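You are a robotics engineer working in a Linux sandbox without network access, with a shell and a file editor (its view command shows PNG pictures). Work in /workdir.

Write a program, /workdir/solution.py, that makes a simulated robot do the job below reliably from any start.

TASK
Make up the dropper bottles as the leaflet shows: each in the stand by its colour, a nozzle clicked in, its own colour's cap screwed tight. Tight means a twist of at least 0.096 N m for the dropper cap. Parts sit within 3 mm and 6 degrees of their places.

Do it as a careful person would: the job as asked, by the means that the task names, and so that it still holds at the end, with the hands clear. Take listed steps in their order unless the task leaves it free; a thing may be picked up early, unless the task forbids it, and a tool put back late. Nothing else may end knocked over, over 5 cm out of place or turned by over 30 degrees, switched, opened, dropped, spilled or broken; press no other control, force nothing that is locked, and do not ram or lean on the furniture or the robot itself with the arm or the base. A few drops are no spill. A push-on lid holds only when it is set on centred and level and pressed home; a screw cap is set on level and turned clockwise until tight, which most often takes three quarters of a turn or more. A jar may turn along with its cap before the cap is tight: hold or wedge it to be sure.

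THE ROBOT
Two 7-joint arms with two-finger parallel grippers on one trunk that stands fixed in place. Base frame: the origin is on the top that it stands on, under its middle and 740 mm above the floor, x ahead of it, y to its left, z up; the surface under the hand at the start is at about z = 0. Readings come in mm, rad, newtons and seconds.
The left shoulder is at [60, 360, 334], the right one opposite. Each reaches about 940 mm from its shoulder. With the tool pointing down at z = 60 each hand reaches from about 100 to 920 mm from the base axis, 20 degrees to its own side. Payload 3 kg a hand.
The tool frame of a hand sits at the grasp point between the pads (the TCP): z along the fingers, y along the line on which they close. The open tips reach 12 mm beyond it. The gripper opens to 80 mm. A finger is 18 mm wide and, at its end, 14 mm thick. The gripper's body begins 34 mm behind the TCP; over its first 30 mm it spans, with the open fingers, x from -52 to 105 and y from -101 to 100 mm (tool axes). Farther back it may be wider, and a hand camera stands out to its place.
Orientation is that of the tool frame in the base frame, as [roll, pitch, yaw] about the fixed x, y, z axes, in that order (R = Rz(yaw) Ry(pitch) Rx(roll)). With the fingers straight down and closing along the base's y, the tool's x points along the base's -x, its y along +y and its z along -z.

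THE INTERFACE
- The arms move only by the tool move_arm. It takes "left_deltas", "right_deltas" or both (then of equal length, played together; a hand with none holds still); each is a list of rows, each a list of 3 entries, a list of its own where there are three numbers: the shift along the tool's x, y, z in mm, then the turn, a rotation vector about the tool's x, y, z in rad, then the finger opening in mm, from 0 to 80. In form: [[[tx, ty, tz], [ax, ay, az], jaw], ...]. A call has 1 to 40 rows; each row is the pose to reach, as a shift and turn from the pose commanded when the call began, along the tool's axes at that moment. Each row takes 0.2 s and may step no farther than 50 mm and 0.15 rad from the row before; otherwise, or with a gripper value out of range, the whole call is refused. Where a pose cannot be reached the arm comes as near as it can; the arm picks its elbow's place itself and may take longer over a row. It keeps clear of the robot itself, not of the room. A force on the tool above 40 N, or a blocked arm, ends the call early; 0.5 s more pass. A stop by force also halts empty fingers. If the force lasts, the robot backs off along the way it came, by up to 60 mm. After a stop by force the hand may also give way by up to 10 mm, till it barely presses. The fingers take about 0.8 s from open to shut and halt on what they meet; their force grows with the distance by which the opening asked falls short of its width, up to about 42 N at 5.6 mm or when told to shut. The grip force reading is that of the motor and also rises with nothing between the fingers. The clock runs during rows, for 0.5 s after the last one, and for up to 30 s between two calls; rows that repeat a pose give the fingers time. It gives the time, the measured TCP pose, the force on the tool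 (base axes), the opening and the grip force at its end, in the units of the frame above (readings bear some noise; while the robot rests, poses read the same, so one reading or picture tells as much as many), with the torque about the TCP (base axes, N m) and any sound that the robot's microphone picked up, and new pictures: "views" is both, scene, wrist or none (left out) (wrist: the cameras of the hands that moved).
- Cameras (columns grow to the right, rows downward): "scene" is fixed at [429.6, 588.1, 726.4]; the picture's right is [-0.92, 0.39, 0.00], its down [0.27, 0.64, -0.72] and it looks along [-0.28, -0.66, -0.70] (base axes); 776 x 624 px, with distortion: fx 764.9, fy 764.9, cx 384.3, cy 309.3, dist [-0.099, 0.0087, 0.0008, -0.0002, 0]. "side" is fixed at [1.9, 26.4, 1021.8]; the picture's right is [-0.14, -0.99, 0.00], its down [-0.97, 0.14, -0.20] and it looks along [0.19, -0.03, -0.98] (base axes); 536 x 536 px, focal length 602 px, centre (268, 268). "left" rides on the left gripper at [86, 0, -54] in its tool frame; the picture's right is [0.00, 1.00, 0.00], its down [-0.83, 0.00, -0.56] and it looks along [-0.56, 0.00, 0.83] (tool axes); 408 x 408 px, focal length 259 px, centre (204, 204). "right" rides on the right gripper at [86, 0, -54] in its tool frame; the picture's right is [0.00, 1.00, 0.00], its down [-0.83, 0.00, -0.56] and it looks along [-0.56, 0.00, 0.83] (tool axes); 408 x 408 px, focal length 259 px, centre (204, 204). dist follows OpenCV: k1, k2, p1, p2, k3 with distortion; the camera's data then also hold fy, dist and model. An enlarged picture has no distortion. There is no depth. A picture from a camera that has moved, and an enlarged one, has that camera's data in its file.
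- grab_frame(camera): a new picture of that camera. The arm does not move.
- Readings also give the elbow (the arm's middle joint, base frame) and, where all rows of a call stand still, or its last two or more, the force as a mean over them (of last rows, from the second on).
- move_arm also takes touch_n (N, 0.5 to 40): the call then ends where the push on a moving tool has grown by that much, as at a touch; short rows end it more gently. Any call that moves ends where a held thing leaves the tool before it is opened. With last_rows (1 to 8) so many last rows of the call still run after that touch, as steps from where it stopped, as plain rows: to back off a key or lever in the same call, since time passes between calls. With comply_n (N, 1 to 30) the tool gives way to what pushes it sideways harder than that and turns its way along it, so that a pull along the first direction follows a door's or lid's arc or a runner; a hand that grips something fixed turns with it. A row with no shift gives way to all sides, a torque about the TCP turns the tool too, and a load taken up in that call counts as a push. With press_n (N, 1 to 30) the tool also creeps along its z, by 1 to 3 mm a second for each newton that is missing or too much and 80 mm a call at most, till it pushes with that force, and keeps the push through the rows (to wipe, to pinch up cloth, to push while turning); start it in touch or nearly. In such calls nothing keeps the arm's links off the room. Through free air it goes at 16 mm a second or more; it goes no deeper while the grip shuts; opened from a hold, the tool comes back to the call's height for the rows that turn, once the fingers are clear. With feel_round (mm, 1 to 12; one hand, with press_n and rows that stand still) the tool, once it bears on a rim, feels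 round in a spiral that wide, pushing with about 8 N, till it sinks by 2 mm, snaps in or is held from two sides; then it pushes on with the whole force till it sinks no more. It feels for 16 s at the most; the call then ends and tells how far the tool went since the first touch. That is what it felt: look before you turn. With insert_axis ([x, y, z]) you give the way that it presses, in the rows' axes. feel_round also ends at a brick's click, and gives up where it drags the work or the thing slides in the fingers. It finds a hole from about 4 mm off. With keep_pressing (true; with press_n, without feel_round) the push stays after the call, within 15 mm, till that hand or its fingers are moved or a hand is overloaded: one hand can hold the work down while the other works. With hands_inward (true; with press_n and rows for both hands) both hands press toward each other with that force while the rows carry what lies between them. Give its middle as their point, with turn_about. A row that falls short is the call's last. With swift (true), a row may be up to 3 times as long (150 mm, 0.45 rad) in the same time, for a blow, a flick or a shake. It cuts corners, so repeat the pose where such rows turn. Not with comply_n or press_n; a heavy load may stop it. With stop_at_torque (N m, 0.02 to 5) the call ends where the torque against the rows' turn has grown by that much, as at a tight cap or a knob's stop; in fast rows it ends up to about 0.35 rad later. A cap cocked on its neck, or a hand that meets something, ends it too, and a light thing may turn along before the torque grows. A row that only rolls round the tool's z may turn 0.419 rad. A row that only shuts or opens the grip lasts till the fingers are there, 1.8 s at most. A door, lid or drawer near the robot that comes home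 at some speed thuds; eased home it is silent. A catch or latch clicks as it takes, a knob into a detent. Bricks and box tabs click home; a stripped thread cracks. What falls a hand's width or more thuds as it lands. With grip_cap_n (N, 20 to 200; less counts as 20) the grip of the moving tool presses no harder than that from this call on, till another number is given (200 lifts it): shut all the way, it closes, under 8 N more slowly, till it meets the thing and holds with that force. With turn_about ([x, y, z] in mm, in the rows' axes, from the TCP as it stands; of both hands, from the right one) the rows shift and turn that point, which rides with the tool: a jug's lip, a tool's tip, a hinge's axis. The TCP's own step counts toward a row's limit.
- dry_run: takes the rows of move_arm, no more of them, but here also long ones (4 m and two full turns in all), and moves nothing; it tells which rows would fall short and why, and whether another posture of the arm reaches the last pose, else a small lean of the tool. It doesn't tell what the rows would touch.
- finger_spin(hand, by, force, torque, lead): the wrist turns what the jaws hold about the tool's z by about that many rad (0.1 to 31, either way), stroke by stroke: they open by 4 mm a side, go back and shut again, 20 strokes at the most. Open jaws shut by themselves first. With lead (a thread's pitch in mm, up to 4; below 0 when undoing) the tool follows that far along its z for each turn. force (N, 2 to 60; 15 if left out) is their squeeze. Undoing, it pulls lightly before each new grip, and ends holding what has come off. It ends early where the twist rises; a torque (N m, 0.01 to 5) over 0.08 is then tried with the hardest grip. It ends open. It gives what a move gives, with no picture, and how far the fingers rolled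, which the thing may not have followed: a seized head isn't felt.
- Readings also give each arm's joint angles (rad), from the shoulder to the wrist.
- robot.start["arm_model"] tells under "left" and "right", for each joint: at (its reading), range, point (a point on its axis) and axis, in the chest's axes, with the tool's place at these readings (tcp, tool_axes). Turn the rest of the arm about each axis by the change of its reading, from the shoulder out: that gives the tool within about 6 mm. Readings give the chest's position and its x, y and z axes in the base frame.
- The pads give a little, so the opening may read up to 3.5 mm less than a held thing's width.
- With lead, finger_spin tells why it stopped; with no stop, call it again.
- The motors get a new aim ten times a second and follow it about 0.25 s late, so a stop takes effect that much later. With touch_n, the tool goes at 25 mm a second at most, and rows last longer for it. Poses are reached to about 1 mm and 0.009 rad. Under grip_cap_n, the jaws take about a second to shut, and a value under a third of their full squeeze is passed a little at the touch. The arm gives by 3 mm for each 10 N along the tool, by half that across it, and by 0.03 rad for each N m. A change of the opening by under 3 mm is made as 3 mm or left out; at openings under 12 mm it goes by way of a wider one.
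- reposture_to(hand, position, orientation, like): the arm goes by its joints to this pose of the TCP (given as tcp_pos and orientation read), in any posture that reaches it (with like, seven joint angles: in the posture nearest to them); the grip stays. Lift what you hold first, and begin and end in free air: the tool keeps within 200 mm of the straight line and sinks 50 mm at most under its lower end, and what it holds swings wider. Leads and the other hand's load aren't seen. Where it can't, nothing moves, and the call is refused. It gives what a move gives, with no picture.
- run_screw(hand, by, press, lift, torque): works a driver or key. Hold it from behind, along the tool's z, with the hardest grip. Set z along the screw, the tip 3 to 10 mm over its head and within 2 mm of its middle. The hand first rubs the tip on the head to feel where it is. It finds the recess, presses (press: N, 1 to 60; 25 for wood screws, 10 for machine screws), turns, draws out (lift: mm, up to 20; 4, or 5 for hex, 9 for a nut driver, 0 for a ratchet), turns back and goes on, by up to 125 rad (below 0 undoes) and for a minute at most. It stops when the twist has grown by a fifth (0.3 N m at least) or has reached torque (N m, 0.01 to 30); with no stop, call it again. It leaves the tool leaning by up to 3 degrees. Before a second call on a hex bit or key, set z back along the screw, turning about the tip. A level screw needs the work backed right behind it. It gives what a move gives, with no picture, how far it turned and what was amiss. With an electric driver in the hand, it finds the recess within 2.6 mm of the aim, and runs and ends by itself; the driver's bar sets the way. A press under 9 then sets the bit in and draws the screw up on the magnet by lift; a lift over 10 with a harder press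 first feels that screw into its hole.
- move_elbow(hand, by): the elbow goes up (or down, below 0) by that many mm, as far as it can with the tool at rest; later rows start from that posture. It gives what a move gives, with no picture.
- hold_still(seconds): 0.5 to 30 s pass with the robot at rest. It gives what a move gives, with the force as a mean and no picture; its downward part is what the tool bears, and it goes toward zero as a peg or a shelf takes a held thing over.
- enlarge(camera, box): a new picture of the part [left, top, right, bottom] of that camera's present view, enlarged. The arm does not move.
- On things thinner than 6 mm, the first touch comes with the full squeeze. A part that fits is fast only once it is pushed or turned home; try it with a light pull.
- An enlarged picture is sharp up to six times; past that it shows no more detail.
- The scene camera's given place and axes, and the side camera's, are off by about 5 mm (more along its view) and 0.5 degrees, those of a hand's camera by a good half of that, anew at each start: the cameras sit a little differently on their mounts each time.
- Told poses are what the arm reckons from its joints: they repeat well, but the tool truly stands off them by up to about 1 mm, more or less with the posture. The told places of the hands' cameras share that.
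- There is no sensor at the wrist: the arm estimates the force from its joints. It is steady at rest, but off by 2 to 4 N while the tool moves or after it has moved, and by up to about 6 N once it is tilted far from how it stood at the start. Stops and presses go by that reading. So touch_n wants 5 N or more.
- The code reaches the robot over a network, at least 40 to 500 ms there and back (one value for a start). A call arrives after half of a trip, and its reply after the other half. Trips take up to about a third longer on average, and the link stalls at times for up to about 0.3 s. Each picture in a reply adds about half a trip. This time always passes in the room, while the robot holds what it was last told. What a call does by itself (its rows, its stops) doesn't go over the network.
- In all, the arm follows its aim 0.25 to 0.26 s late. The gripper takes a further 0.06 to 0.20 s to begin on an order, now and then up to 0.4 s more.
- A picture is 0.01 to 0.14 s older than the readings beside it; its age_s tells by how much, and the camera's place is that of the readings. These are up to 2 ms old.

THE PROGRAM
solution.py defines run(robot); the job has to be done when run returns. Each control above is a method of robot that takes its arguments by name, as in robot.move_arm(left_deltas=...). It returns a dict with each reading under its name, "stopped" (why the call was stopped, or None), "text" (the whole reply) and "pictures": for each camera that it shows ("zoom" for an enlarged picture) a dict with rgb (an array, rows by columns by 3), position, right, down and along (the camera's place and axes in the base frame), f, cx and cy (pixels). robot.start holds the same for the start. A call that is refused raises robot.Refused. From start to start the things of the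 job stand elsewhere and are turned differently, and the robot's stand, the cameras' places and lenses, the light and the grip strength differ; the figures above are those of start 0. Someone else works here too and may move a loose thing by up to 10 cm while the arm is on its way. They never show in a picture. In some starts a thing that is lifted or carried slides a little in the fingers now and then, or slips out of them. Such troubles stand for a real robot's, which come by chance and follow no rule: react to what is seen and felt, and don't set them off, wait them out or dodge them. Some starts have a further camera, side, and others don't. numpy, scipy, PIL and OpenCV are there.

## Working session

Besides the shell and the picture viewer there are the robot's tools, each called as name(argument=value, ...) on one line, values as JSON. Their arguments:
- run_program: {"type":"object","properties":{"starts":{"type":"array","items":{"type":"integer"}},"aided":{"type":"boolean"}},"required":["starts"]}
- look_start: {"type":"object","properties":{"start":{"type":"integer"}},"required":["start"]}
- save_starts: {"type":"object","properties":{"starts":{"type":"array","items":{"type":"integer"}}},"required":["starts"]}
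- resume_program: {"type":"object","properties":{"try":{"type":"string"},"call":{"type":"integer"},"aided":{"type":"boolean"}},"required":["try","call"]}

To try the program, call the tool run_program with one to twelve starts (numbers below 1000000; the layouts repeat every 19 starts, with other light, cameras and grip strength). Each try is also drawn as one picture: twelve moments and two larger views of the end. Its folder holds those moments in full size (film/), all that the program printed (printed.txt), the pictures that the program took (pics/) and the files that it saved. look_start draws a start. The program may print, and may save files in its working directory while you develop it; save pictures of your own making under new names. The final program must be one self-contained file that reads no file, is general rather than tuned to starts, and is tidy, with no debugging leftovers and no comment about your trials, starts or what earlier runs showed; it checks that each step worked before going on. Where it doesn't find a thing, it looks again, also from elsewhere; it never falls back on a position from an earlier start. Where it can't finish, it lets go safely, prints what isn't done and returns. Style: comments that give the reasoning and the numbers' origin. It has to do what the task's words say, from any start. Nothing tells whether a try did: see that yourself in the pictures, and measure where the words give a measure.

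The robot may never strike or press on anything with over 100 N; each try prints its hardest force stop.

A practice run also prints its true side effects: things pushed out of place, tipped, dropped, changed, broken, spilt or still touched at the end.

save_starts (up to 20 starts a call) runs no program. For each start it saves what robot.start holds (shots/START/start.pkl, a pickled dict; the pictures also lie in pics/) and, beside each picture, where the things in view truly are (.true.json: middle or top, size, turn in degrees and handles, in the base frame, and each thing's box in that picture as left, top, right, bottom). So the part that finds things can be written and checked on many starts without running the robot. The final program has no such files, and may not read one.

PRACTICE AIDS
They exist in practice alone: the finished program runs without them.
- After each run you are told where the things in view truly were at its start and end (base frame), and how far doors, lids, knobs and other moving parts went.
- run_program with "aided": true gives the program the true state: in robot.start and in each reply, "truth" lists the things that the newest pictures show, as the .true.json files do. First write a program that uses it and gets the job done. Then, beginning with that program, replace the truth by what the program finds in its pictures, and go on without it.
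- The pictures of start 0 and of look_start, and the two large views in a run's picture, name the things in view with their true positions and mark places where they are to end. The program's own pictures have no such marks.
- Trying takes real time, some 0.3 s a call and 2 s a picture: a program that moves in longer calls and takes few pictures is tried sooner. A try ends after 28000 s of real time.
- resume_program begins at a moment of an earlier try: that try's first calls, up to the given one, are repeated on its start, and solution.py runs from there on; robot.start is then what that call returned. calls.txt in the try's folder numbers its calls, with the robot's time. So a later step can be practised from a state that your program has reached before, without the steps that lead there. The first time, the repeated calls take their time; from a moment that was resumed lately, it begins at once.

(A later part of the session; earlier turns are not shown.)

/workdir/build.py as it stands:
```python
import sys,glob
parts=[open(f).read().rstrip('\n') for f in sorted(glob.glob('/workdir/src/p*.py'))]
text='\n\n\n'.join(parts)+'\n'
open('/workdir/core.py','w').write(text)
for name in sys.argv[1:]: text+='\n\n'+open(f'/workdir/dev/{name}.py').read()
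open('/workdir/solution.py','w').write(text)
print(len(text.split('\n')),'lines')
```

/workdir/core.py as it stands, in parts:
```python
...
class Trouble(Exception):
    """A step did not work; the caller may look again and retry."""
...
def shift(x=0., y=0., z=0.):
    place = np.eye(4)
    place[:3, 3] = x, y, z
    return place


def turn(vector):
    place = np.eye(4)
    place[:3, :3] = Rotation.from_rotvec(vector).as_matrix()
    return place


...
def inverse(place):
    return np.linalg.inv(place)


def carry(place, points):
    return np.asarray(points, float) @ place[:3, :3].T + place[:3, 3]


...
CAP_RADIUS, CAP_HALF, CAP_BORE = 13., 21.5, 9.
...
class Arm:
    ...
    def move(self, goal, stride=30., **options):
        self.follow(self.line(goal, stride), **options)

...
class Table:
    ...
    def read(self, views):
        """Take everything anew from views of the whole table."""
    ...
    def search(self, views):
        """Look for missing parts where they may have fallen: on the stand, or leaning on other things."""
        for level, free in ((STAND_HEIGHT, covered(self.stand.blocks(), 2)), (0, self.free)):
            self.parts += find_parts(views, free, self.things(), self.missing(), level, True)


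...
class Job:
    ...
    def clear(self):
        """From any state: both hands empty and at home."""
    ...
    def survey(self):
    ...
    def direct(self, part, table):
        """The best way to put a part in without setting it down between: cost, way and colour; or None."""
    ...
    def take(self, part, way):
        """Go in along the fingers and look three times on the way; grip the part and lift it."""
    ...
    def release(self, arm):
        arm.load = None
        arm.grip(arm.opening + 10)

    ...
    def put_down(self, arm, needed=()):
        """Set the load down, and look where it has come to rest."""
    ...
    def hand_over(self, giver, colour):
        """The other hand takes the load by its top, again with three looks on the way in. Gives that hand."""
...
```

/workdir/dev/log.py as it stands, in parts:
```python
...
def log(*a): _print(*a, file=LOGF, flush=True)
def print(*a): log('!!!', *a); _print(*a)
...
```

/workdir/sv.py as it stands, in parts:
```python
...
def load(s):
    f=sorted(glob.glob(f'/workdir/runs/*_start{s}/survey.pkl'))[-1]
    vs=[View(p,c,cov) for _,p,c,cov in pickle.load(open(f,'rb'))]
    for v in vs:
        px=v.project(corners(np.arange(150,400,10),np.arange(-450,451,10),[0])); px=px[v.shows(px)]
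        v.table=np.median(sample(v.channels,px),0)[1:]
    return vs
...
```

run_program(starts=[76,61,64,70,71,72])

```text
start 76: the program ran to its end; ended at 1453 s after 1136 calls; force stops 0; side effects: none; picture: runs/055_start76/film.png
truly, at the start (base frame, mm): bottle stand middle [172.0, 28.0, 13.0], turned 131.0 degrees; paint bottle middle [129.0, 237.0, 39.0], turned 61.0 degrees; paint bottle middle [321.0, 211.0, 39.0], turned 42.0 degrees; paint bottle middle [238.0, 222.0, 39.0], turned -115.0 degrees; dropper nozzle middle [138.0, -169.0, 6.0], turned 164.0 degrees; dropper cap middle [357.0, -293.0, 13.0], turned -48.0 degrees; dropper nozzle middle [327.0, -87.0, 6.0], turned 26.0 degrees; dropper cap middle [257.0, -365.0, 13.0], turned 110.0 degrees; dropper nozzle middle [367.0, -227.0, 6.0], turned -22.0 degrees; dropper cap middle [253.0, -273.0, 13.0], turned 103.0 degrees; dropper leaflet middle [503.0, 30.0, 133.0], turned -89.0 degrees; paint pot middle [530.0, -470.0, 44.0], turned -93.0 degrees; box lid middle [495.0, 460.0, 147.0], turned -90.0 degrees; paint pot middle [480.0, -560.0, 44.0], turned -66.0 degrees; nozzle holder middle [213.0, -195.0, 8.0], turned -86.0 degrees; storage box middle [495.0, 460.0, 76.0], turned -90.0 degrees
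truly, at the end (base frame, mm): bottle stand middle [172.0, 29.0, 13.0], turned 131.0 degrees; paint bottle middle [207.0, -26.0, 43.0], turned 41.0 degrees; paint bottle middle [165.0, 22.0, 43.0], turned -139.0 degrees; paint bottle middle [123.0, 70.0, 43.0], turned -49.0 degrees; dropper nozzle middle [207.0, -26.0, 92.0], turned 158.0 degrees; dropper cap middle [207.0, -26.0, 90.0], turned 71.0 degrees; dropper nozzle middle [123.0, 70.0, 92.0], turned -125.0 degrees; dropper cap middle [165.0, 22.0, 90.0], turned 101.0 degrees; dropper nozzle middle [165.0, 22.0, 92.0], turned -140.0 degrees; dropper cap middle [123.0, 70.0, 90.0], turned 101.0 degrees
there is no free way for the left arm; planning anew
the yellow bottle slipped out of the right hand; looking again
All three bottles are made up.

start 61: the program ran to its end; ended at 1635 s after 981 calls; force stops 0; side effects: none; picture: runs/055_start61/film.png
truly, at the start (base frame, mm): bottle stand middle [305.0, 58.0, 13.0], turned -19.0 degrees; paint bottle middle [145.0, 209.0, 39.0], turned -179.0 degrees; paint bottle middle [375.0, 171.0, 39.0], turned 7.0 degrees; paint bottle middle [245.0, 205.0, 39.0], turned -113.0 degrees; dropper nozzle middle [199.0, -96.0, 13.0], turned -147.0 degrees; dropper cap middle [386.0, -271.0, 13.0], turned -54.0 degrees; dropper nozzle middle [244.0, -180.0, 6.0], turned -2.0 degrees; dropper cap middle [85.0, -122.0, 13.0], turned 138.0 degrees; dropper nozzle middle [410.0, -192.0, 6.0], turned -61.0 degrees; dropper cap middle [301.0, -230.0, 13.0], turned -138.0 degrees; dropper leaflet middle [536.0, 71.0, 133.0], turned -90.0 degrees; paint pot middle [580.0, -420.0, 44.0], turned -93.0 degrees; box lid middle [545.0, 510.0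, 147.0], turned -90.0 degrees; paint pot middle [530.0, -510.0, 44.0], turned -66.0 degrees; storage box middle [545.0, 510.0, 76.0], turned -90.0 degrees; nozzle holder middle [277.0, -106.0, 8.0], turned -93.0 degrees
truly, at the end (base frame, mm): bottle stand middle [305.0, 59.0, 13.0], turned -19.0 degrees; paint bottle middle [248.0, 90.0, 43.0], turned 160.0 degrees; paint bottle middle [308.0, 68.0, 43.0], turned -20.0 degrees; paint bottle middle [370.0, 47.0, 43.0], turned 71.0 degrees; dropper nozzle middle [308.0, 69.0, 92.0], turned -140.0 degrees; dropper cap middle [248.0, 90.0, 90.0], turned 70.0 degrees; dropper nozzle middle [248.0, 90.0, 92.0], turned 175.0 degrees; dropper cap middle [308.0, 68.0, 90.0], turned -127.0 degrees; dropper nozzle middle [370.0, 47.0, 92.0], turned -155.0 degrees; dropper cap middle [370.0, 47.0, 90.0], turned 66.0 degrees
All three bottles are made up.

start 64: the program ran to its end; ended at 1435 s after 971 calls; force stops 0; side effects: none; picture: runs/055_start64/film.png
truly, at the start (base frame, mm): bottle stand middle [291.0, 14.0, 13.0], turned 177.0 degrees; paint bottle middle [403.0, 207.0, 39.0], turned -21.0 degrees; paint bottle middle [341.0, 150.0, 39.0], turned -157.0 degrees; paint bottle middle [232.0, 210.0, 39.0], turned -87.0 degrees; dropper nozzle middle [123.0, -116.0, 6.0], turned 164.0 degrees; dropper cap middle [373.0, -278.0, 13.0], turned 129.0 degrees; dropper nozzle middle [250.0, -136.0, 6.0], turned -109.0 degrees; dropper cap middle [233.0, -269.0, 13.0], turned -67.0 degrees; dropper nozzle middle [437.0, -191.0, 26.0], turned -83.0 degrees; dropper cap middle [247.0, -203.0, 13.0], turned 78.0 degrees; dropper leaflet middle [566.0, 70.0, 133.0], turned -87.0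 degrees; nozzle holder middle [393.0, -196.0, 8.0], turned -83.0 degrees; paint pot middle [630.0, -470.0, 44.0], turned -93.0 degrees; paint pot middle [580.0, -560.0, 44.0], turned -66.0 degrees; box lid middle [595.0, 460.0, 147.0], turned -90.0 degrees; storage box middle [595.0, 460.0, 76.0], turned -90.0 degrees
truly, at the end (base frame, mm): bottle stand middle [291.0, 16.0, 13.0], turned 177.0 degrees; paint bottle middle [355.0, 3.0, 43.0], turned -4.0 degrees; paint bottle middle [290.0, 6.0, 43.0], turned 176.0 degrees; paint bottle middle [227.0, 9.0, 43.0], turned 87.0 degrees; dropper nozzle middle [355.0, 3.0, 92.0], turned 177.0 degrees; dropper cap middle [355.0, 3.0, 90.0], turned 56.0 degrees; dropper nozzle middle [290.0, 6.0, 92.0], turned -170.0 degrees; dropper cap middle [290.0, 6.0, 90.0], turned 41.0 degrees; dropper nozzle middle [227.0, 9.0, 92.0], turned -37.0 degrees; dropper cap middle [227.0, 9.0, 90.0], turned 79.0 degrees
the blue bottle slipped out of the right hand; looking again
All three bottles are made up.

start 70: the program ran to its end; ended at 1418 s after 964 calls; force stops 0; side effects: none; picture: runs/055_start70/film.png
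truly, at the start (base frame, mm): bottle stand middle [347.0, 10.0, 13.0], turned 175.0 degrees; paint bottle middle [306.0, 234.0, 39.0], turned 9.0 degrees; paint bottle middle [415.0, 122.0, 39.0], turned 102.0 degrees; paint bottle middle [105.0, 166.0, 39.0], turned -155.0 degrees; dropper nozzle middle [220.0, -94.0, 6.0], turned -177.0 degrees; dropper cap middle [378.0, -291.0, 13.0], turned 127.0 degrees; dropper nozzle middle [329.0, -106.0, 6.0], turned 152.0 degrees; dropper cap middle [130.0, -102.0, 13.0], turned 87.0 degrees; dropper nozzle middle [429.0, -138.0, 6.0], turned 37.0 degrees; dropper cap middle [304.0, -230.0, 22.0], turned -92.0 degrees; dropper leaflet middle [590.0, -45.0, 133.0], turned -84.0 degrees; box lid middle [595.0, 460.0, 147.0], turned -90.0 degrees; paint pot middle [630.0, -470.0, 44.0], turned -93.0 degrees; storage box middle [595.0, 460.0, 76.0], turned -90.0 degrees; nozzle holder middle [330.0, -175.0, 8.0], turned -90.0 degrees; paint pot middle [580.0, -560.0, 44.0], turned -66.0 degrees
truly, at the end (base frame, mm): bottle stand middle [348.0, 10.0, 13.0], turned 175.0 degrees; paint bottle middle [411.0, -6.0, 43.0], turned -6.0 degrees; paint bottle middle [347.0, -1.0, 43.0], turned 84.0 degrees; paint bottle middle [283.0, 6.0, 43.0], turned -97.0 degrees; dropper nozzle middle [283.0, 6.0, 92.0], turned -82.0 degrees; dropper cap middle [411.0, -6.0, 90.0], turned 38.0 degrees; dropper nozzle middle [347.0, -1.0, 92.0], turned -66.0 degrees; dropper cap middle [347.0, -1.0, 90.0], turned 54.0 degrees; dropper nozzle middle [411.0, -6.0, 92.0], turned -171.0 degrees; dropper cap middle [283.0, 6.0, 90.0], turned 156.0 degrees
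All three bottles are made up.

start 71: the program ran to its end; ended at 1522 s after 1203 calls; force stops 0; side effects: none; picture: runs/055_start71/film.png
truly, at the start (base frame, mm): bottle stand middle [261.0, -43.0, 13.0], turned -38.0 degrees; paint bottle middle [84.0, 151.0, 39.0], turned 86.0 degrees; paint bottle middle [488.0, 154.0, 39.0], turned -69.0 degrees; paint bottle middle [207.0, 181.0, 39.0], turned 83.0 degrees; dropper nozzle middle [153.0, -246.0, 6.0], turned -154.0 degrees; dropper cap middle [346.0, -383.0, 13.0], turned -106.0 degrees; dropper nozzle middle [405.0, -276.0, 6.0], turned -156.0 degrees; dropper cap middle [246.0, -323.0, 13.0], turned 138.0 degrees; dropper nozzle middle [368.0, -183.0, 6.0], turned 44.0 degrees; dropper cap middle [412.0, -222.0, 13.0], turned 138.0 degrees; dropper leaflet middle [563.0, -108.0, 133.0], turned -87.0 degrees; paint pot middle [630.0, -520.0, 44.0], turned -93.0 degrees; paint pot middle [580.0, -610.0, 44.0], turned -66.0 degrees; nozzle holder middle [292.0, -216.0, 8.0], turned -93.0 degrees; box lid middle [595.0, 410.0, 147.0], turned -90.0 degrees; storage box middle [595.0, 410.0, 76.0], turned -90.0 degrees
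truly, at the end (base frame, mm): bottle stand middle [262.0, -43.0, 13.0], turned -38.0 degrees; paint bottle middle [218.0, 4.0, 43.0], turned 142.0 degrees; paint bottle middle [268.0, -35.0, 43.0], turned -129.0 degrees; paint bottle middle [318.0, -74.0, 43.0], turned 52.0 degrees; dropper nozzle middle [268.0, -35.0, 92.0], turned -9.0 degrees; dropper cap middle [218.0, 4.0, 90.0], turned 79.0 degrees; dropper nozzle middle [218.0, 4.0, 92.0], turned -171.0 degrees; dropper cap middle [268.0, -35.0, 90.0], turned -143.0 degrees; dropper nozzle middle [318.0, -75.0, 92.0], turned 102.0 degrees; dropper cap middle [318.0, -74.0, 90.0], turned -158.0 degrees
the nozzle slipped out of the right hand; looking again
All three bottles are made up.

start 72: the program ran to its end; ended at 1531 s after 1038 calls; force stops 0; side effects: none; picture: runs/055_start72/film.png
truly, at the start (base frame, mm): bottle stand middle [262.0, 211.0, 13.0], turned -170.0 degrees; paint bottle middle [177.0, 427.0, 39.0], turned -105.0 degrees; paint bottle middle [386.0, 336.0, 39.0], turned -57.0 degrees; paint bottle middle [280.0, 377.0, 39.0], turned 100.0 degrees; dropper nozzle middle [96.0, 128.0, 6.0], turned -148.0 degrees; dropper cap middle [427.0, -88.0, 13.0], turned 0.0 degrees; dropper nozzle middle [384.0, 88.0, 6.0], turned -17.0 degrees; dropper cap middle [109.0, -21.0, 13.0], turned -93.0 degrees; dropper nozzle middle [459.0, 30.0, 6.0], turned 42.0 degrees; dropper cap middle [179.0, -107.0, 13.0], turned 11.0 degrees; dropper leaflet middle [601.0, 198.0, 133.0], turned -93.0 degrees; nozzle holder middle [330.0, 25.0, 8.0], turned -90.0 degrees; paint pot middle [630.0, -270.0, 44.0], turned -93.0 degrees; box lid middle [595.0, 660.0,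 147.0], turned -90.0 degrees
truly, at the end (base frame, mm): bottle stand middle [262.0, 213.0, 13.0], turned -170.0 degrees; paint bottle middle [327.0, 214.0, 43.0], turned -172.0 degrees; paint bottle middle [263.0, 203.0, 43.0], turned -80.0 degrees; paint bottle middle [201.0, 192.0, 43.0], turned -81.0 degrees; dropper nozzle middle [327.0, 214.0, 92.0], turned -172.0 degrees; dropper cap middle [327.0, 214.0, 90.0], turned 68.0 degrees; dropper nozzle middle [263.0, 203.0, 92.0], turned -167.0 degrees; dropper cap middle [263.0, 203.0, 90.0], turned 81.0 degrees; dropper nozzle middle [201.0, 192.0, 92.0], turned -127.0 degrees; dropper cap middle [201.0, 192.0, 90.0], turned 23.0 degrees
All three bottles are made up.
```

```bash
cd /workdir && python build.py && python - <<'E'
import re,glob,numpy as np
for f in sorted(glob.glob('runs/055_start*/log.txt')):
    L=open(f).read().split('\n'); sec=''; top=[]
    for k,l in enumerate(L):
        m=re.match(r'([A-Z_]+) t=',l)
        if m: sec=m.group(1)
        m=re.search(r'F=\[([^\]]*)\]',l)
        if m: top.append((np.linalg.norm([float(x) for x in m.group(1).split(',')]),sec,k,m.group(1)))
    print(f[5:16],[(round(a),b,k,d) for a,b,k,d in sorted(top,reverse=True)[:3]], 'peels',sum(l.startswith('PEEL') for l in L),'sounds',set(re.findall(r"heard[^']*",' '.join(L))))
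E
grep -h twist runs/055_start76/log.txt runs/055_start72/log.txt | head -30
```

```text
2176 lines
055_start61 [(24, 'PRESS', 297, '-2.1, -3.0, 24.2'), (24, 'PRESS', 296, '-3.0, -3.9, 23.1'), (23, 'PRESS', 233, '-2.6, -1.5, 23.2')] peels 0 sounds {'heard: snap'}
055_start64 [(24, 'PRESS', 248, '-2.9, -4.2, 23.6'), (22, 'PRESS', 358, '-1.3, -3.4, 21.7'), (22, 'PRESS', 356, '0.4, -3.4, 21.5')] peels 0 sounds {'heard: snap'}
055_start70 [(25, 'PRESS', 240, '-2.7, 3.2, 24.5'), (25, 'PRESS', 317, '-3.5, 4.8, 24.0'), (24, 'PRESS', 388, '-2.0, 1.8, 24.2')] peels 0 sounds {'heard: snap'}
055_start71 [(25, 'PRESS', 505, '-2.9, -5.1, 24.4'), (24, 'PRESS', 433, '-3.1, 4.4, 23.5'), (24, 'PRESS', 432, '-3.5, 3.3, 23.3')] peels 0 sounds {'heard: snap'}
055_start72 [(22, 'PRESS', 345, '-2.2, -6.1, 21.2'), (22, 'PRESS', 409, '-0.6, -4.4, 21.3'), (21, 'PRESS', 277, '-3.4, -7.3, 19.7')] peels 0 sounds {'heard: snap'}
055_start76 [(24, 'PRESS', 367, '3.1, -5.0, 23.4'), (24, 'PRESS', 465, '1.2, -2.8, 23.4'), (22, 'PRESS', 298, '-0.1, 3.8, 21.3')] peels 0 sounds {'heard: snap'}
   twist span=5.1 free=13.9 turned=5.10 w=24.8 -> False
   twist span=5.0 free=9.7 turned=5.02 w=25.6 -> False
   twist span=5.0 free=4.5 turned=5.00 w=24.6 -> False
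   twist span=5.0 free=0.1 turned=1.10 w=24.6 -> True
   twist span=5.0 free=14.3 turned=5.00 w=24.8 -> False
   twist span=4.9 free=10.6 turned=4.89 w=25.4 -> False
   twist span=4.9 free=5.5 turned=4.88 w=24.8 -> False
   twist span=4.9 free=-0.3 turned=1.22 w=24.8 -> True
   twist span=5.1 free=14.5 turned=5.10 w=25.2 -> False
   twist span=5.0 free=9.3 turned=4.97 w=25.6 -> False
   twist span=5.0 free=4.4 turned=4.98 w=24.8 -> False
   twist span=5.0 free=-0.4 turned=0.90 w=24.8 -> True
   twist span=5.0 free=16.3 turned=4.97 w=25.2 -> False
   twist span=4.6 free=9.6 turned=4.58 w=25.2 -> False
   twist span=4.6 free=5.4 turned=4.60 w=24.8 -> False
   twist span=4.5 free=0.1 turned=0.55 w=24.8 -> True
   twist span=4.9 free=15.4 turned=4.88 w=25.5 -> False
   twist span=4.6 free=10.6 turned=4.58 w=24.8 -> False
   twist span=4.5 free=5.3 turned=4.48 w=25.5 -> False
   twist span=4.6 free=0.9 turned=0.73 w=24.8 -> True
   twist span=5.0 free=15.3 turned=4.98 w=25.5 -> False
   twist span=4.5 free=9.6 turned=4.50 w=24.8 -> False
   twist span=4.6 free=4.6 turned=4.57 w=25.5 -> False
   twist span=4.5 free=-0.4 turned=0.53 w=24.8 -> True
```

```bash
cd /workdir && python - <<'E'
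rows=[l.split() for l in open('runs/053_start76/calls.txt')]
t=[float(r[1]) for r in rows]; n=[r[3] for r in rows]
code={'move_arm':'m','hold_still':'h','enlarge':'e','reposture_to':'R','grab_frame':'g'}
s=''.join(code[x] for x in n)
out=[]
for k in range(625,len(s)):
    if (k-625)%60==0: out.append(f'\n{k} ')
    out.append(f'm{t[k]-t[k-1]:.0f}' if s[k]=='m' and t[k]-t[k-1]>2.5 else s[k])
print(''.join(out))
E
```

```text
625 RRmhmhem3hemhemhmhmhmhRmhRmhemhemhemhmhmhmhmhmmhmhmmRRRRRheeR
685 RRm4hmhmheRRRmhmhem3hemhemhmhmhmhmhRRRheemhmmhmhmmhmhemmhmhmhm
745 hmhm7mmmhem4mhmhm10mmhem4mhmhm5mhm7mmhem4mhmhmhmhmmhmhm6mmmhemheRRRRm
805 mhmhem3hemhemhmhmhmhmhmhmhmhRRmhRmhemhemhemhmhmhmhmmhmhmhmmRR
865 RRheemhmmhmhmhemmhmhm8mmmhem4mhmhmhmhm8mmmhem4mhmhm8mmhm3mmhem4mhmh
925 mhmhmmhmmhm9m8mmmhem5heRRRmhmhem3hemRRRmhgeeeeeeeeeRmhgeeeeeeeee
985 RRmhgeeeeeeeeeRmhgeeeeeeeeeRRRRmhmhem3hemhemhmhmhmhmhmmhmhRRR
1045 RmhRRmhemhemhemhmhmhmhmhmhmhmmRRRRRRheemhmmhmhmhemmhmhm6mmmhe
1105 m4mhmhm7mmmhem4mhmhmhmhm6mmhm7mmmhem4mhmhmhmhmmhmhmm4mmmhemheR
```

```bash
cd /workdir && cat > dev/cock.py <<'E'
_run2 = run
def run(robot):
    G = globals(); job = Job(robot); job.clear(); job.survey(); T = job.table
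    _r = right_way_round; G['right_way_round'] = lambda views, cap: cap.place
    try:
        for cap in [p for p in T.parts if p.kind == 'cap']:
            cap.place = cap.place @ turn(Y * np.pi); plan = job.direct(cap, T)
            if plan:
                job.take(cap, plan[1]); job.put_down(job.hand_over(plan[1].arm, plan[2])); print('RIG stood upside down', cap); break
            cap.place = cap.place @ turn(Y * np.pi)
    except Trouble as e: print('RIG', e)
    G['right_way_round'] = _r; T.parts = []
    _insert = Job.insert; other = robot.start['left_tcp_pos'][1] > 200
    drops = [(0, 0, 0.33, 7), (3, 0, 0, 14), (0, 0, -0.3, 12)] if other else [(5, 0, 0, 20), (0, 0, 0.25, 9), (0, 2.5, 0.15, 10)]
    done = set()
    def insert(self, arm, goal):
        part = arm.load[0]
        if part.kind == 'cap' and part.colour not in done:
            done.add(part.colour); x, y, tilt, z = drops.pop(0)
            pivot = carry(goal @ inverse(arm.load[1]), (0, 0, -CAP_HALF + 8))
            arm.move(shift(x, y, z) @ shift(*pivot) @ turn(goal[:3, 1] * tilt) @ shift(*-pivot) @ goal, 5)
            self.release(arm); arm.exit = arm.tool @ shift(z=-60)
            raise Trouble(f'RIG dropped the {part} {x, y, tilt, z}')
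        return _insert(self, arm, goal)
    Job.insert = insert
    G['Job'] = lambda robot: job
    _run2(robot)
E
python build.py log cock
```

```text
2307 lines
```

run_program(starts=[40,44])

```text
start 40: the program ran to its end; ended at 2080 s after 1405 calls; force stops 0; side effects: none; picture: runs/056_start40/film.png
truly, at the start (base frame, mm): bottle stand middle [368.0, 42.0, 13.0], turned -118.0 degrees; paint bottle middle [329.0, 236.0, 39.0], turned -64.0 degrees; paint bottle middle [436.0, 192.0, 39.0], turned 87.0 degrees; paint bottle middle [234.0, 31.0, 39.0], turned 86.0 degrees; dropper nozzle middle [148.0, -57.0, 6.0], turned -152.0 degrees; dropper cap middle [386.0, -292.0, 13.0], turned 40.0 degrees; dropper nozzle middle [343.0, -211.0, 6.0], turned -112.0 degrees; dropper cap middle [274.0, -299.0, 13.0], turned 141.0 degrees; dropper nozzle middle [431.0, -164.0, 6.0], turned -180.0 degrees; dropper cap middle [215.0, -212.0, 13.0], turned -67.0 degrees; dropper leaflet middle [599.0, 20.0, 133.0], turned -86.0 degrees; paint pot middle [630.0, -470.0, 44.0], turned -93.0 degrees; box lid middle [595.0, 460.0, 147.0], turned -90.0 degrees; nozzle holder middle [330.0, -175.0, 8.0], turned -90.0 degrees; paint pot middle [580.0, -560.0, 44.0], turned -66.0 degrees; storage box middle [595.0, 460.0, 76.0], turned -90.0 degrees
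truly, at the end (base frame, mm): bottle stand middle [369.0, 42.0, 13.0], turned -118.0 degrees; paint bottle middle [408.0, 94.0, 43.0], turned -121.0 degrees; paint bottle middle [378.0, 38.0, 43.0], turned 60.0 degrees; paint bottle middle [347.0, -20.0, 43.0], turned -118.0 degrees; dropper nozzle middle [378.0, 38.0, 92.0], turned -168.0 degrees; dropper cap middle [408.0, 94.0, 90.0], turned 105.0 degrees; dropper nozzle middle [408.0, 94.0, 92.0], turned 90.0 degrees; dropper cap middle [378.0, 38.0, 90.0], turned -156.0 degrees; dropper nozzle middle [347.0, -20.0, 92.0], turned -69.0 degrees; dropper cap middle [347.0, -20.0, 90.0], turned 49.0 degrees
RIG stood upside down red cap
RIG dropped the yellow cap (5, 0, 0, 20); looking again
RIG dropped the red cap (0, 0, 0.25, 9); looking again
RIG dropped the blue cap (0, 2.5, 0.15, 10); looking again
All three bottles are made up.

start 44: the program ran to its end; ended at 1995 s after 1367 calls; force stops 0; side effects: none; picture: runs/056_start44/film.png
truly, at the start (base frame, mm): bottle stand middle [257.0, 11.0, 13.0], turned -154.0 degrees; paint bottle middle [90.0, 156.0, 39.0], turned -97.0 degrees; paint bottle middle [446.0, 189.0, 39.0], turned -82.0 degrees; paint bottle middle [287.0, 207.0, 39.0], turned 149.0 degrees; dropper nozzle middle [417.0, 10.0, 6.0], turned 158.0 degrees; dropper cap middle [488.0, -328.0, 13.0], turned 4.0 degrees; dropper nozzle middle [456.0, -127.0, 6.0], turned -50.0 degrees; dropper cap middle [206.0, -234.0, 13.0], turned 48.0 degrees; dropper nozzle middle [476.0, -268.0, 6.0], turned -62.0 degrees; dropper cap middle [378.0, -305.0, 13.0], turned -96.0 degrees; box lid middle [595.0, 460.0, 147.0], turned -90.0 degrees; storage box middle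 [595.0, 460.0, 76.0], turned -90.0 degrees; paint pot middle [630.0, -470.0, 44.0], turned -93.0 degrees; dropper leaflet middle [609.0, 6.0, 133.0], turned -88.0 degrees; paint pot middle [580.0, -560.0, 44.0], turned -66.0 degrees; nozzle holder middle [330.0, -175.0, 8.0], turned -90.0 degrees
truly, at the end (base frame, mm): bottle stand middle [258.0, 11.0, 13.0], turned -154.0 degrees; paint bottle middle [320.0, 30.0, 43.0], turned -156.0 degrees; paint bottle middle [263.0, 2.0, 43.0], turned -65.0 degrees; paint bottle middle [205.0, -26.0, 43.0], turned -155.0 degrees; dropper nozzle middle [263.0, 2.0, 92.0], turned 146.0 degrees; dropper cap middle [320.0, 30.0, 90.0], turned 168.0 degrees; dropper nozzle middle [320.0, 30.0, 92.0], turned -157.0 degrees; dropper cap middle [263.0, 2.0, 90.0], turned 126.0 degrees; dropper nozzle middle [205.0, -27.0, 92.0], turned 159.0 degrees; dropper cap middle [205.0, -26.0, 90.0], turned -24.0 degrees
RIG stood upside down blue cap
RIG dropped the yellow cap (0, 0, 0.33, 7); looking again
RIG dropped the red cap (3, 0, 0, 14); looking again
RIG dropped the blue cap (0, 0, -0.3, 12); looking again
the left arm fell short by 46 mm and 0.01 rad; looking again
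All three bottles are made up.
```

```bash
cd /workdir && python build.py && for n in 40 44; do echo == $n; grep -E '^(TAKE.*cap|RESUME|!!!|SCREW|PEEL|   look_at_seat cap|   X)' runs/056_start$n/log.txt | cut -c1-170; done; grep -n -B14 'fell short' runs/056_start44/log.txt | cut -c1-200
```

```text
2176 lines
== 40
TAKE t=68 real=73 red cap at [ 386.97 -292.36   12.61] axis [ 0.77  0.64 -0.  ] leans=False left give open=38 cost=1.2
   X left reposture_to the left arm refuses: it found no way there; nothing moved
!!! RIG stood upside down red cap
   X left reposture_to the left arm refuses: it found no way there; nothing moved
TAKE t=1059 real=1129 yellow cap at [ 275.74 -299.2    12.55] axis [ 0.79 -0.61  0.  ] leans=False left give open=38 cost=0.3
   X left reposture_to the left arm refuses: it found no way there; nothing moved
   X left reposture_to the left arm refuses: it found no way there; nothing moved
   X left reposture_to the left arm refuses: it found no way there; nothing moved
!!! RIG dropped the yellow cap (5, 0, 0, 20); looking again
RESUME t=1235 real=1294 ('yellow',)
   look_at_seat cap #74 match=0.81 fits=31 d=[-3.65 -3.24  7.55] w=[ 0.21 -0.21  0.  ] at=[373.97  35.25  98.05]
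TAKE t=1252 real=1306 yellow cap at [373.97  35.25  98.05] axis [-0.21 -0.21  0.96] leans=True left fit open=38 cost=0.3
SCREW t=1313 real=1375 left yellow
   look_at_seat cap #85 match=0.81 fits=6 d=[-0.41  0.8  -0.36] w=[ 0.  0. -0.] at=[377.55  38.57  90.14]
TAKE t=1442 real=1599 red cap at [ 461.44 -321.13   21.72] axis [ 0. -0. -1.] leans=False left give open=38 cost=0.3
!!! RIG dropped the red cap (0, 0, 0.25, 9); looking again
RESUME t=1620 real=1783 ('red',)
   look_at_seat cap #94 match=0.94 fits=31 d=[-0.84 -1.04  7.61] w=[0. 0. 0.] at=[406.65  93.62  98.11]
SCREW t=1637 real=1794 left red
   look_at_seat cap #100 match=0.89 fits=6 d=[ 0.01 -0.57  0.79] w=[0. 0. 0.] at=[407.31  93.47  91.29]
TAKE t=1763 real=2002 blue cap at [ 216.77 -212.61   12.67] axis [-0.39  0.92  0.  ] leans=False left give open=38 cost=2.6
!!! RIG dropped the blue cap (0, 2.5, 0.15, 10); looking again
RESUME t=1928 real=2147 ('blue',)
   look_at_seat cap #109 match=0.93 fits=31 d=[-0.28 -0.78  8.02] w=[0. 0. 0.] at=[347.79 -19.15  98.52]
SCREW t=1951 real=2161 right blue
   look_at_seat cap #115 match=0.93 fits=6 d=[0.12 0.55 0.24] w=[0. 0. 0.] at=[347.94 -18.73  90.74]
!!! All three bottles are made up.
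== 44
TAKE t=65 real=74 blue cap at [ 379.41 -305.77   12.92] axis [-0.11 -0.99 -0.  ] leans=False left give open=38 cost=0.3
!!! RIG stood upside down blue cap
TAKE t=229 real=251 red cap at [ 489.68 -328.73   12.77] axis [-1.   -0.07 -0.  ] leans=False right move open=38 cost=0.4
   X right reposture_to the right arm refuses: it found no way there; nothing moved
TAKE t=902 real=1024 yellow cap at [ 206.46 -234.23   12.26] axis [-0.66 -0.75 -0.  ] leans=False left give open=38 cost=0.3
!!! RIG dropped the yellow cap (0, 0, 0.33, 7); looking again
RESUME t=1061 real=1195 ('yellow',)
   look_at_seat cap #68 match=0.87 fits=31 d=[-2.24 -7.45  7.88] w=[ 0.3  -0.07  0.01] at=[260.01  -4.3   98.38]
TAKE t=1081 real=1209 red cap at [ 421.6  -358.28   13.17] axis [ 0.75 -0.66 -0.  ] leans=False left give open=38 cost=0.3
!!! RIG dropped the red cap (3, 0, 0, 14); looking again
RESUME t=1256 real=1409 ('red',)
   look_at_seat cap #77 match=0.85 fits=31 d=[-2.38  4.82  6.98] w=[-0.27 -0.13  0.01] at=[317.42  35.63  97.48]
RESUME t=1272 real=1421 ('yellow',)
   look_at_seat cap #78 match=0.87 fits=31 d=[-1.92 -7.41  7.7 ] w=[ 0.31 -0.07  0.01] at=[260.26  -4.44  98.2 ]
TAKE t=1287 real=1434 red cap at [317.42  35.63  97.48] axis [-0.13  0.26  0.96] leans=True right fit open=38 cost=0.2
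SCREW t=1350 real=1497 right red
   look_at_seat cap #89 match=0.88 fits=6 d=[0.12 0.14 0.72] w=[ 0.  0. -0.] at=[319.84  31.14  91.22]
TAKE t=1472 real=1713 blue cap at [338.37 359.94  21.85] axis [ 0.01  0.01 -1.  ] leans=False right give open=38 cost=0.3
   X left reposture_to the left arm refuses: it found no way there; nothing moved
   X left reposture_to the left arm refuses: it found no way there; nothing moved
!!! RIG dropped the blue cap (0, 0, -0.3, 12); looking again
!!! the left arm fell short by 46 mm and 0.01 rad; looking again
RESUME t=1641 real=1914 ('blue',)
   look_at_seat cap #98 match=0.78 fits=31 d=[-1.   -0.9   8.29] w=[0. 0. 0.] at=[203.89 -25.54  98.79]
SCREW t=1666 real=1930 left blue
   look_at_seat cap #104 match=0.83 fits=6 d=[-0.56 -0.45  0.16] w=[0. 0. 0.] at=[204.42 -26.41  90.66]
RESUME t=1796 real=2138 ('yellow',)
   look_at_seat cap #105 match=0.81 fits=31 d=[ 0.65 -7.34  6.97] w=[ 0.3   0.1  -0.01] at=[263.13  -4.05  97.47]
TAKE t=1811 real=2149 yellow cap at [263.13  -4.05  97.47] axis [ 0.09 -0.3   0.95] leans=True left fit open=38 cost=0.2
SCREW t=1865 real=2201 left yellow
   look_at_seat cap #116 match=0.70 fits=6 d=[-0.7  -0.43  0.89] w=[0. 0. 0.] at=[262.35   1.7   91.39]
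!!! All three bottles are made up.
711-      1570.0 l reposture_to   p=[204.5, -25.0, 170.9] F=[1.9, -0.7, 2.9] Mz=-0.08 w=24.8 DQ=0.07 
712-   look_at_seat nozzle #96 match=0.49 fits=3 d=[ 0.4  -1.15  0.  ] w=[ 0.  0. -0.] at=[204.94 -26.01  81.8 ]
713-CHECK_HOLD t=1571 real=1842 left
714-   measure_held cap #97 match=0.93 fits=1 d=[0.19 0.01 0.05] w=[ 0.  0. -0.] at=[204.12 -25.3  150.45]
715-      1575.0 l move_arm 3 {'touch_n': 10.0} p=[204.6, -25.6, 127.8] F=[0.8, 0.6, 1.8] Mz=-0.04 w=24.8  
716-      1577.3 l move_arm 1  p=[205.6, -25.8, 128.0] F=[0.9, -0.9, 1.4] Mz=-0.1 w=24.8  
717-      1579.6 l move_arm 1  p=[205.6, -25.8, 127.9] F=[1.0, -0.7, 1.0] Mz=-0.1 w=24.8  
718-      1582.0 l move_arm 1  p=[205.6, -25.8, 127.9] F=[1.0, -0.7, 1.2] Mz=-0.11 w=24.8  
719-      1584.3 l move_arm 1  p=[204.6, -26.2, 126.8] F=[2.0, -0.4, 0.7] Mz=-0.1 w=24.8  
720-      1588.9 l move_arm 9  p=[196.5, -30.1, 129.6] F=[2.9, -1.0, 1.0] Mz=-0.04 w=24.8  
721-      1590.2 l move_arm 1 {'grip_cap_n': 200} p=[196.5, -30.1, 129.6] F=[3.0, -0.9, 1.0] Mz=-0.05 w=34.9  
722-!!! RIG dropped the blue cap (0, 0, -0.3, 12); looking again
723-CLEAR t=1592 real=1870 ()
724-      1592.7 l move_arm 5  p=[192.0, -32.7, 142.6] F=[3.2, -0.9, 0.5] Mz=0.08 w=34.9  ['left hand out of reach, approached as far as the arm can: row 2 (row 2: joint 1, 7 at its end (1 is at the s
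725:!!! the left arm fell short by 46 mm and 0.01 rad; looking again
```

```bash
cd /workdir && python build.py && diff -r src src_bak_053 && echo same; python - <<'E'
import ast,re,collections
src=open('/workdir/solution.py').read(); tree=ast.parse(src)
names=collections.Counter(re.findall(r'[A-Za-z_]\w*',src))
defs=[n.name for n in ast.walk(tree) if isinstance(n,(ast.FunctionDef,ast.ClassDef))]
consts=[t.id for n in tree.body if isinstance(n,ast.Assign) for x in n.targets for t in ast.walk(x) if isinstance(t,ast.Name)]
print('unused:',[n for n in defs+consts if names[n]<2])
print('long:',[k for k,l in enumerate(src.split('\n')) if len(l)>120])
print([l.strip() for l in src.split('\n') if re.search(r'\b(open\(|pickle|imwrite|trial|truth|debug|TODO|earlier run|start \d)',l)])
print([l.strip() for l in src.split('\n') if 'print(' in l])
E
md5sum solution.py
```

```text
2176 lines
same
unused: ['run', '__str__', 'CAP_BORE', 'HOLE_PITCH', 'FREE']
long: []
[]
["print(f'{change}; planning anew')", "print(f'{setback}; looking again')", 'print(setback)', "print('Not done: ' + ', '.join(left) if left else 'All three bottles are made up.')"]
7462a474cd97ba73d765b3ac789e07fb  solution.py
```

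run_program(starts=[73,74,75,81,84,86])

```text
start 73: the program ran to its end; ended at 1681 s after 1388 calls; force stops 0; side effects: none; picture: runs/057_start73/film.png
truly, at the start (base frame, mm): bottle stand middle [231.0, 80.0, 13.0], turned -84.0 degrees; paint bottle middle [159.0, 450.0, 39.0], turned 105.0 degrees; paint bottle middle [326.0, 251.0, 39.0], turned 10.0 degrees; paint bottle middle [233.0, 331.0, 39.0], turned 31.0 degrees; dropper nozzle middle [126.0, 5.0, 6.0], turned 64.0 degrees; dropper cap middle [397.0, -151.0, 13.0], turned 138.0 degrees; dropper nozzle middle [304.0, -110.0, 6.0], turned -54.0 degrees; dropper cap middle [150.0, -153.0, 13.0], turned 140.0 degrees; dropper nozzle middle [321.0, -42.0, 6.0], turned 121.0 degrees; dropper cap middle [291.0, -194.0, 13.0], turned -111.0 degrees; dropper leaflet middle [545.0, 122.0, 133.0], turned -86.0 degrees; nozzle holder middle [280.0, -75.0, 8.0], turned -90.0 degrees; box lid middle [545.0, 560.0, 147.0], turned -90.0 degrees; storage box middle [545.0, 560.0, 76.0], turned -90.0 degrees; paint pot middle [580.0, -370.0, 44.0], turned -93.0 degrees
truly, at the end (base frame, mm): bottle stand middle [231.0, 82.0, 13.0], turned -84.0 degrees; paint bottle middle [235.0, 146.0, 43.0], turned -174.0 degrees; paint bottle middle [241.0, 83.0, 43.0], turned 6.0 degrees; paint bottle middle [249.0, 19.0, 43.0], turned -84.0 degrees; dropper nozzle middle [249.0, 20.0, 92.0], turned -174.0 degrees; dropper cap middle [235.0, 146.0, 90.0], turned 69.0 degrees; dropper nozzle middle [241.0, 83.0, 92.0], turned -85.0 degrees; dropper cap middle [241.0, 83.0, 90.0], turned 65.0 degrees; dropper nozzle middle [235.0, 147.0, 92.0], turned -54.0 degrees; dropper cap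 middle [249.0, 19.0, 90.0], turned 66.0 degrees
the nozzle is no longer where it was; looking again
the red bottle slipped out of the left hand; looking again
the red bottle has slid in the left hand; planning anew
the red bottle slipped out of the right hand; looking again
All three bottles are made up.

start 74: the program ran to its end; ended at 1884 s after 1357 calls; force stops 0; side effects: none; picture: runs/057_start74/film.png
truly, at the start (base frame, mm): bottle stand middle [246.0, 81.0, 13.0], turned -164.0 degrees; paint bottle middle [268.0, 286.0, 39.0], turned -162.0 degrees; paint bottle middle [405.0, 178.0, 39.0], turned -88.0 degrees; paint bottle middle [274.0, 226.0, 39.0], turned -61.0 degrees; dropper nozzle middle [168.0, -54.0, 6.0], turned 120.0 degrees; dropper cap middle [431.0, -228.0, 13.0], turned -122.0 degrees; dropper nozzle middle [309.0, -82.0, 6.0], turned -178.0 degrees; dropper cap middle [121.0, -225.0, 13.0], turned 120.0 degrees; dropper nozzle middle [392.0, -42.0, 6.0], turned 128.0 degrees; dropper cap middle [258.0, -283.0, 13.0], turned 94.0 degrees; box lid middle [595.0, 460.0, 147.0], turned -90.0 degrees; dropper leaflet middle [584.0, -38.0, 133.0], turned -86.0 degrees; storage box middle [595.0, 460.0, 76.0], turned -90.0 degrees; nozzle holder middle [330.0, -175.0, 8.0], turned -90.0 degrees; paint pot middle [630.0, -470.0, 44.0], turned -93.0 degrees
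truly, at the end (base frame, mm): bottle stand middle [247.0, 82.0, 13.0], turned -165.0 degrees; paint bottle middle [311.0, 90.0, 43.0], turned 105.0 degrees; paint bottle middle [250.0, 72.0, 43.0], turned 15.0 degrees; paint bottle middle [188.0, 56.0, 43.0], turned -166.0 degrees; dropper nozzle middle [188.0, 56.0, 92.0], turned -138.0 degrees; dropper cap middle [311.0, 90.0, 90.0], turned -126.0 degrees; dropper nozzle middle [250.0, 72.0, 92.0], turned -164.0 degrees; dropper cap middle [250.0, 72.0, 90.0], turned 75.0 degrees; dropper nozzle middle [311.0, 90.0, 92.0], turned -150.0 degrees; dropper cap middle [188.0, 56.0, 90.0], turned 74.0 degrees
the blue bottle slipped out of the right hand; looking again
the yellow bottle slipped out of the right hand; looking again
the yellow bottle has slid in the right hand; planning anew
All three bottles are made up.

start 75: the program ran to its end; ended at 1438 s after 1004 calls; force stops 0; side effects: none; picture: runs/057_start75/film.png
truly, at the start (base frame, mm): bottle stand middle [265.0, -68.0, 13.0], turned -6.0 degrees; paint bottle middle [247.0, 227.0, 39.0], turned 86.0 degrees; paint bottle middle [364.0, 83.0, 39.0], turned 97.0 degrees; paint bottle middle [301.0, 47.0, 39.0], turned 131.0 degrees; dropper nozzle middle [263.0, -170.0, 6.0], turned -78.0 degrees; dropper cap middle [430.0, -331.0, 13.0], turned -121.0 degrees; dropper nozzle middle [342.0, -179.0, 6.0], turned 1.0 degrees; dropper cap middle [180.0, -171.0, 13.0], turned -164.0 degrees; dropper nozzle middle [404.0, -33.0, 6.0], turned 146.0 degrees; dropper cap middle [353.0, -327.0, 13.0], turned -44.0 degrees; box lid middle [595.0, 410.0, 147.0], turned -90.0 degrees; paint pot middle [630.0, -520.0, 44.0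], turned -93.0 degrees; dropper leaflet middle [606.0, -122.0, 133.0], turned -87.0 degrees; storage box middle [595.0, 410.0, 76.0], turned -90.0 degrees; paint pot middle [580.0, -610.0, 44.0], turned -66.0 degrees; nozzle holder middle [330.0, -225.0, 8.0], turned -90.0 degrees
truly, at the end (base frame, mm): bottle stand middle [265.0, -68.0, 13.0], turned -6.0 degrees; paint bottle middle [203.0, -51.0, 43.0], turned 174.0 degrees; paint bottle middle [266.0, -58.0, 43.0], turned -6.0 degrees; paint bottle middle [330.0, -64.0, 43.0], turned -96.0 degrees; dropper nozzle middle [551.0, 192.0, 6.0], turned -18.0 degrees; dropper cap middle [430.0, -331.0, 13.0], turned -121.0 degrees; dropper nozzle middle [330.0, -64.0, 92.0], turned 99.0 degrees; dropper cap middle [180.0, -171.0, 13.0], turned -164.0 degrees; dropper nozzle middle [202.0, -52.0, 92.0], turned 158.0 degrees; dropper cap middle [353.0, -327.0, 13.0], turned -44.0 degrees
the nozzle slipped out of the right hand; looking again
the nozzle has slid in the left hand; planning anew
there is no way to take the nozzle; looking again
there is no way to take the nozzle; looking again
there is no way to take the nozzle; looking again
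there is no way to take the nozzle; looking again
there is no way to take the nozzle; looking again
there is no way to take the nozzle; looking again
there is no way to take the nozzle; looking again
there is no way to take the nozzle; looking again
there is no way to take the nozzle; looking again
Not done: red cap, yellow nozzle, yellow cap, blue cap

start 81: the program ran to its end; ended at 2058 s after 1334 calls; force stops 0; side effects: none; picture: runs/057_start81/film.png
truly, at the start (base frame, mm): bottle stand middle [312.0, 102.0, 13.0], turned -110.0 degrees; paint bottle middle [188.0, 270.0, 39.0], turned 148.0 degrees; paint bottle middle [249.0, 344.0, 39.0], turned -15.0 degrees; paint bottle middle [328.0, 301.0, 39.0], turned 72.0 degrees; dropper nozzle middle [208.0, 63.0, 6.0], turned 69.0 degrees; dropper cap middle [487.0, -127.0, 13.0], turned -151.0 degrees; dropper nozzle middle [387.0, -156.0, 6.0], turned 128.0 degrees; dropper cap middle [218.0, -246.0, 13.0], turned -20.0 degrees; dropper nozzle middle [427.0, -47.0, 6.0], turned 16.0 degrees; dropper cap middle [198.0, -162.0, 13.0], turned -42.0 degrees; dropper leaflet middle [561.0, 140.0, 133.0], turned -93.0 degrees; nozzle holder middle [337.0, -98.0, 8.0], turned -94.0 degrees; box lid middle [595.0, 560.0, 147.0], turned -90.0 degrees; storage box middle [595.0, 560.0, 76.0], turned -90.0 degrees; paint pot middle [630.0, -370.0, 44.0], turned -93.0 degrees
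truly, at the end (base frame, mm): bottle stand middle [313.0, 103.0, 13.0], turned -111.0 degrees; paint bottle middle [345.0, 160.0, 43.0], turned -110.0 degrees; paint bottle middle [323.0, 99.0, 43.0], turned -112.0 degrees; paint bottle middle [301.0, 39.0, 43.0], turned -20.0 degrees; dropper nozzle middle [301.0, 39.0, 92.0], turned 163.0 degrees; dropper cap middle [345.0, 160.0, 90.0], turned 145.0 degrees; dropper nozzle middle [345.0, 160.0, 92.0], turned 112.0 degrees; dropper cap middle [323.0, 99.0, 90.0], turned 52.0 degrees; dropper nozzle middle [322.0, 99.0, 92.0], turned -172.0 degrees; dropper cap middle [301.0, 39.0, 90.0], turned 55.0 degrees
the blue bottle slipped out of the right hand; looking again
the blue bottle slipped out of the right hand; looking again
the yellow bottle slipped out of the right hand; looking again
the red cap has slid in the right hand; planning anew
All three bottles are made up.

start 84: the program ran to its end; ended at 1634 s after 1095 calls; force stops 0; side effects: none; picture: runs/057_start84/film.png
truly, at the start (base frame, mm): bottle stand middle [308.0, 86.0, 13.0], turned -114.0 degrees; paint bottle middle [171.0, 193.0, 39.0], turned -74.0 degrees; paint bottle middle [406.0, 269.0, 39.0], turned 73.0 degrees; paint bottle middle [272.0, 264.0, 39.0], turned -114.0 degrees; dropper nozzle middle [285.0, -229.0, 6.0], turned -44.0 degrees; dropper cap middle [547.0, -246.0, 13.0], turned 102.0 degrees; dropper nozzle middle [281.0, -77.0, 26.0], turned -86.0 degrees; dropper cap middle [180.0, -154.0, 13.0], turned -73.0 degrees; dropper nozzle middle [355.0, -53.0, 6.0], turned 23.0 degrees; dropper cap middle [391.0, -204.0, 13.0], turned -80.0 degrees; dropper leaflet middle [592.0, 145.0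, 133.0], turned -85.0 degrees; paint pot middle [630.0, -370.0, 44.0], turned -93.0 degrees; box lid middle [595.0, 560.0, 147.0], turned -90.0 degrees; paint pot middle [580.0, -460.0, 44.0], turned -66.0 degrees; storage box middle [595.0, 560.0, 76.0], turned -90.0 degrees
truly, at the end (base frame, mm): bottle stand middle [309.0, 87.0, 13.0], turned -114.0 degrees; paint bottle middle [345.0, 141.0, 43.0], turned 66.0 degrees; paint bottle middle [318.0, 83.0, 43.0], turned 64.0 degrees; paint bottle middle [292.0, 25.0, 43.0], turned 64.0 degrees; dropper nozzle middle [345.0, 141.0, 92.0], turned -145.0 degrees; dropper cap middle [345.0, 141.0, 90.0], turned 54.0 degrees; dropper nozzle middle [292.0, 25.0, 92.0], turned -79.0 degrees; dropper cap middle [318.0, 83.0, 90.0], turned 65.0 degrees; dropper nozzle middle [318.0, 83.0, 92.0], turned -116.0 degrees; dropper cap middle [292.0, 25.0, 90.0], turned 85.0 degrees
the blue bottle slipped out of the right hand; looking again
the yellow bottle has slid in the right hand; planning anew
All three bottles are made up.

start 86: the program ran to its end; ended at 1248 s after 1003 calls; force stops 0; side effects: none; picture: runs/057_start86/film.png
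truly, at the start (base frame, mm): bottle stand middle [356.0, 26.0, 13.0], turned -106.0 degrees; paint bottle middle [271.0, 301.0, 39.0], turned 19.0 degrees; paint bottle middle [270.0, 212.0, 39.0], turned -111.0 degrees; paint bottle middle [213.0, 81.0, 39.0], turned 143.0 degrees; dropper nozzle middle [124.0, -143.0, 6.0], turned -149.0 degrees; dropper cap middle [245.0, -280.0, 13.0], turned -18.0 degrees; dropper nozzle middle [372.0, -265.0, 6.0], turned -121.0 degrees; dropper cap middle [373.0, -328.0, 13.0], turned -51.0 degrees; dropper nozzle middle [437.0, -164.0, 6.0], turned 49.0 degrees; dropper cap middle [206.0, -139.0, 13.0], turned -156.0 degrees; dropper leaflet middle [608.0, -111.0, 133.0], turned -91.0 degrees; paint pot middle [630.0, -470.0, 44.0], turned -93.0 degrees; paint pot middle [580.0, -560.0, 44.0], turned -66.0 degrees; box lid middle [595.0, 460.0, 147.0], turned -90.0 degrees; nozzle holder middle [330.0, -175.0, 8.0], turned -90.0 degrees; storage box middle [595.0, 460.0, 76.0], turned -90.0 degrees
truly, at the end (base frame, mm): bottle stand middle [358.0, 27.0, 13.0], turned -106.0 degrees; paint bottle middle [385.0, 86.0, 43.0], turned -18.0 degrees; paint bottle middle [368.0, 24.0, 43.0], turned 164.0 degrees; paint bottle middle [350.0, -37.0, 43.0], turned 74.0 degrees; dropper nozzle middle [385.0, 86.0, 92.0], turned -165.0 degrees; dropper cap middle [385.0, 86.0, 90.0], turned 57.0 degrees; dropper nozzle middle [368.0, 24.0, 92.0], turned 179.0 degrees; dropper cap middle [368.0, 24.0, 90.0], turned 43.0 degrees; dropper nozzle middle [350.0, -37.0, 92.0], turned 163.0 degrees; dropper cap middle [350.0, -37.0, 90.0], turned 42.0 degrees
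All three bottles are made up.
```

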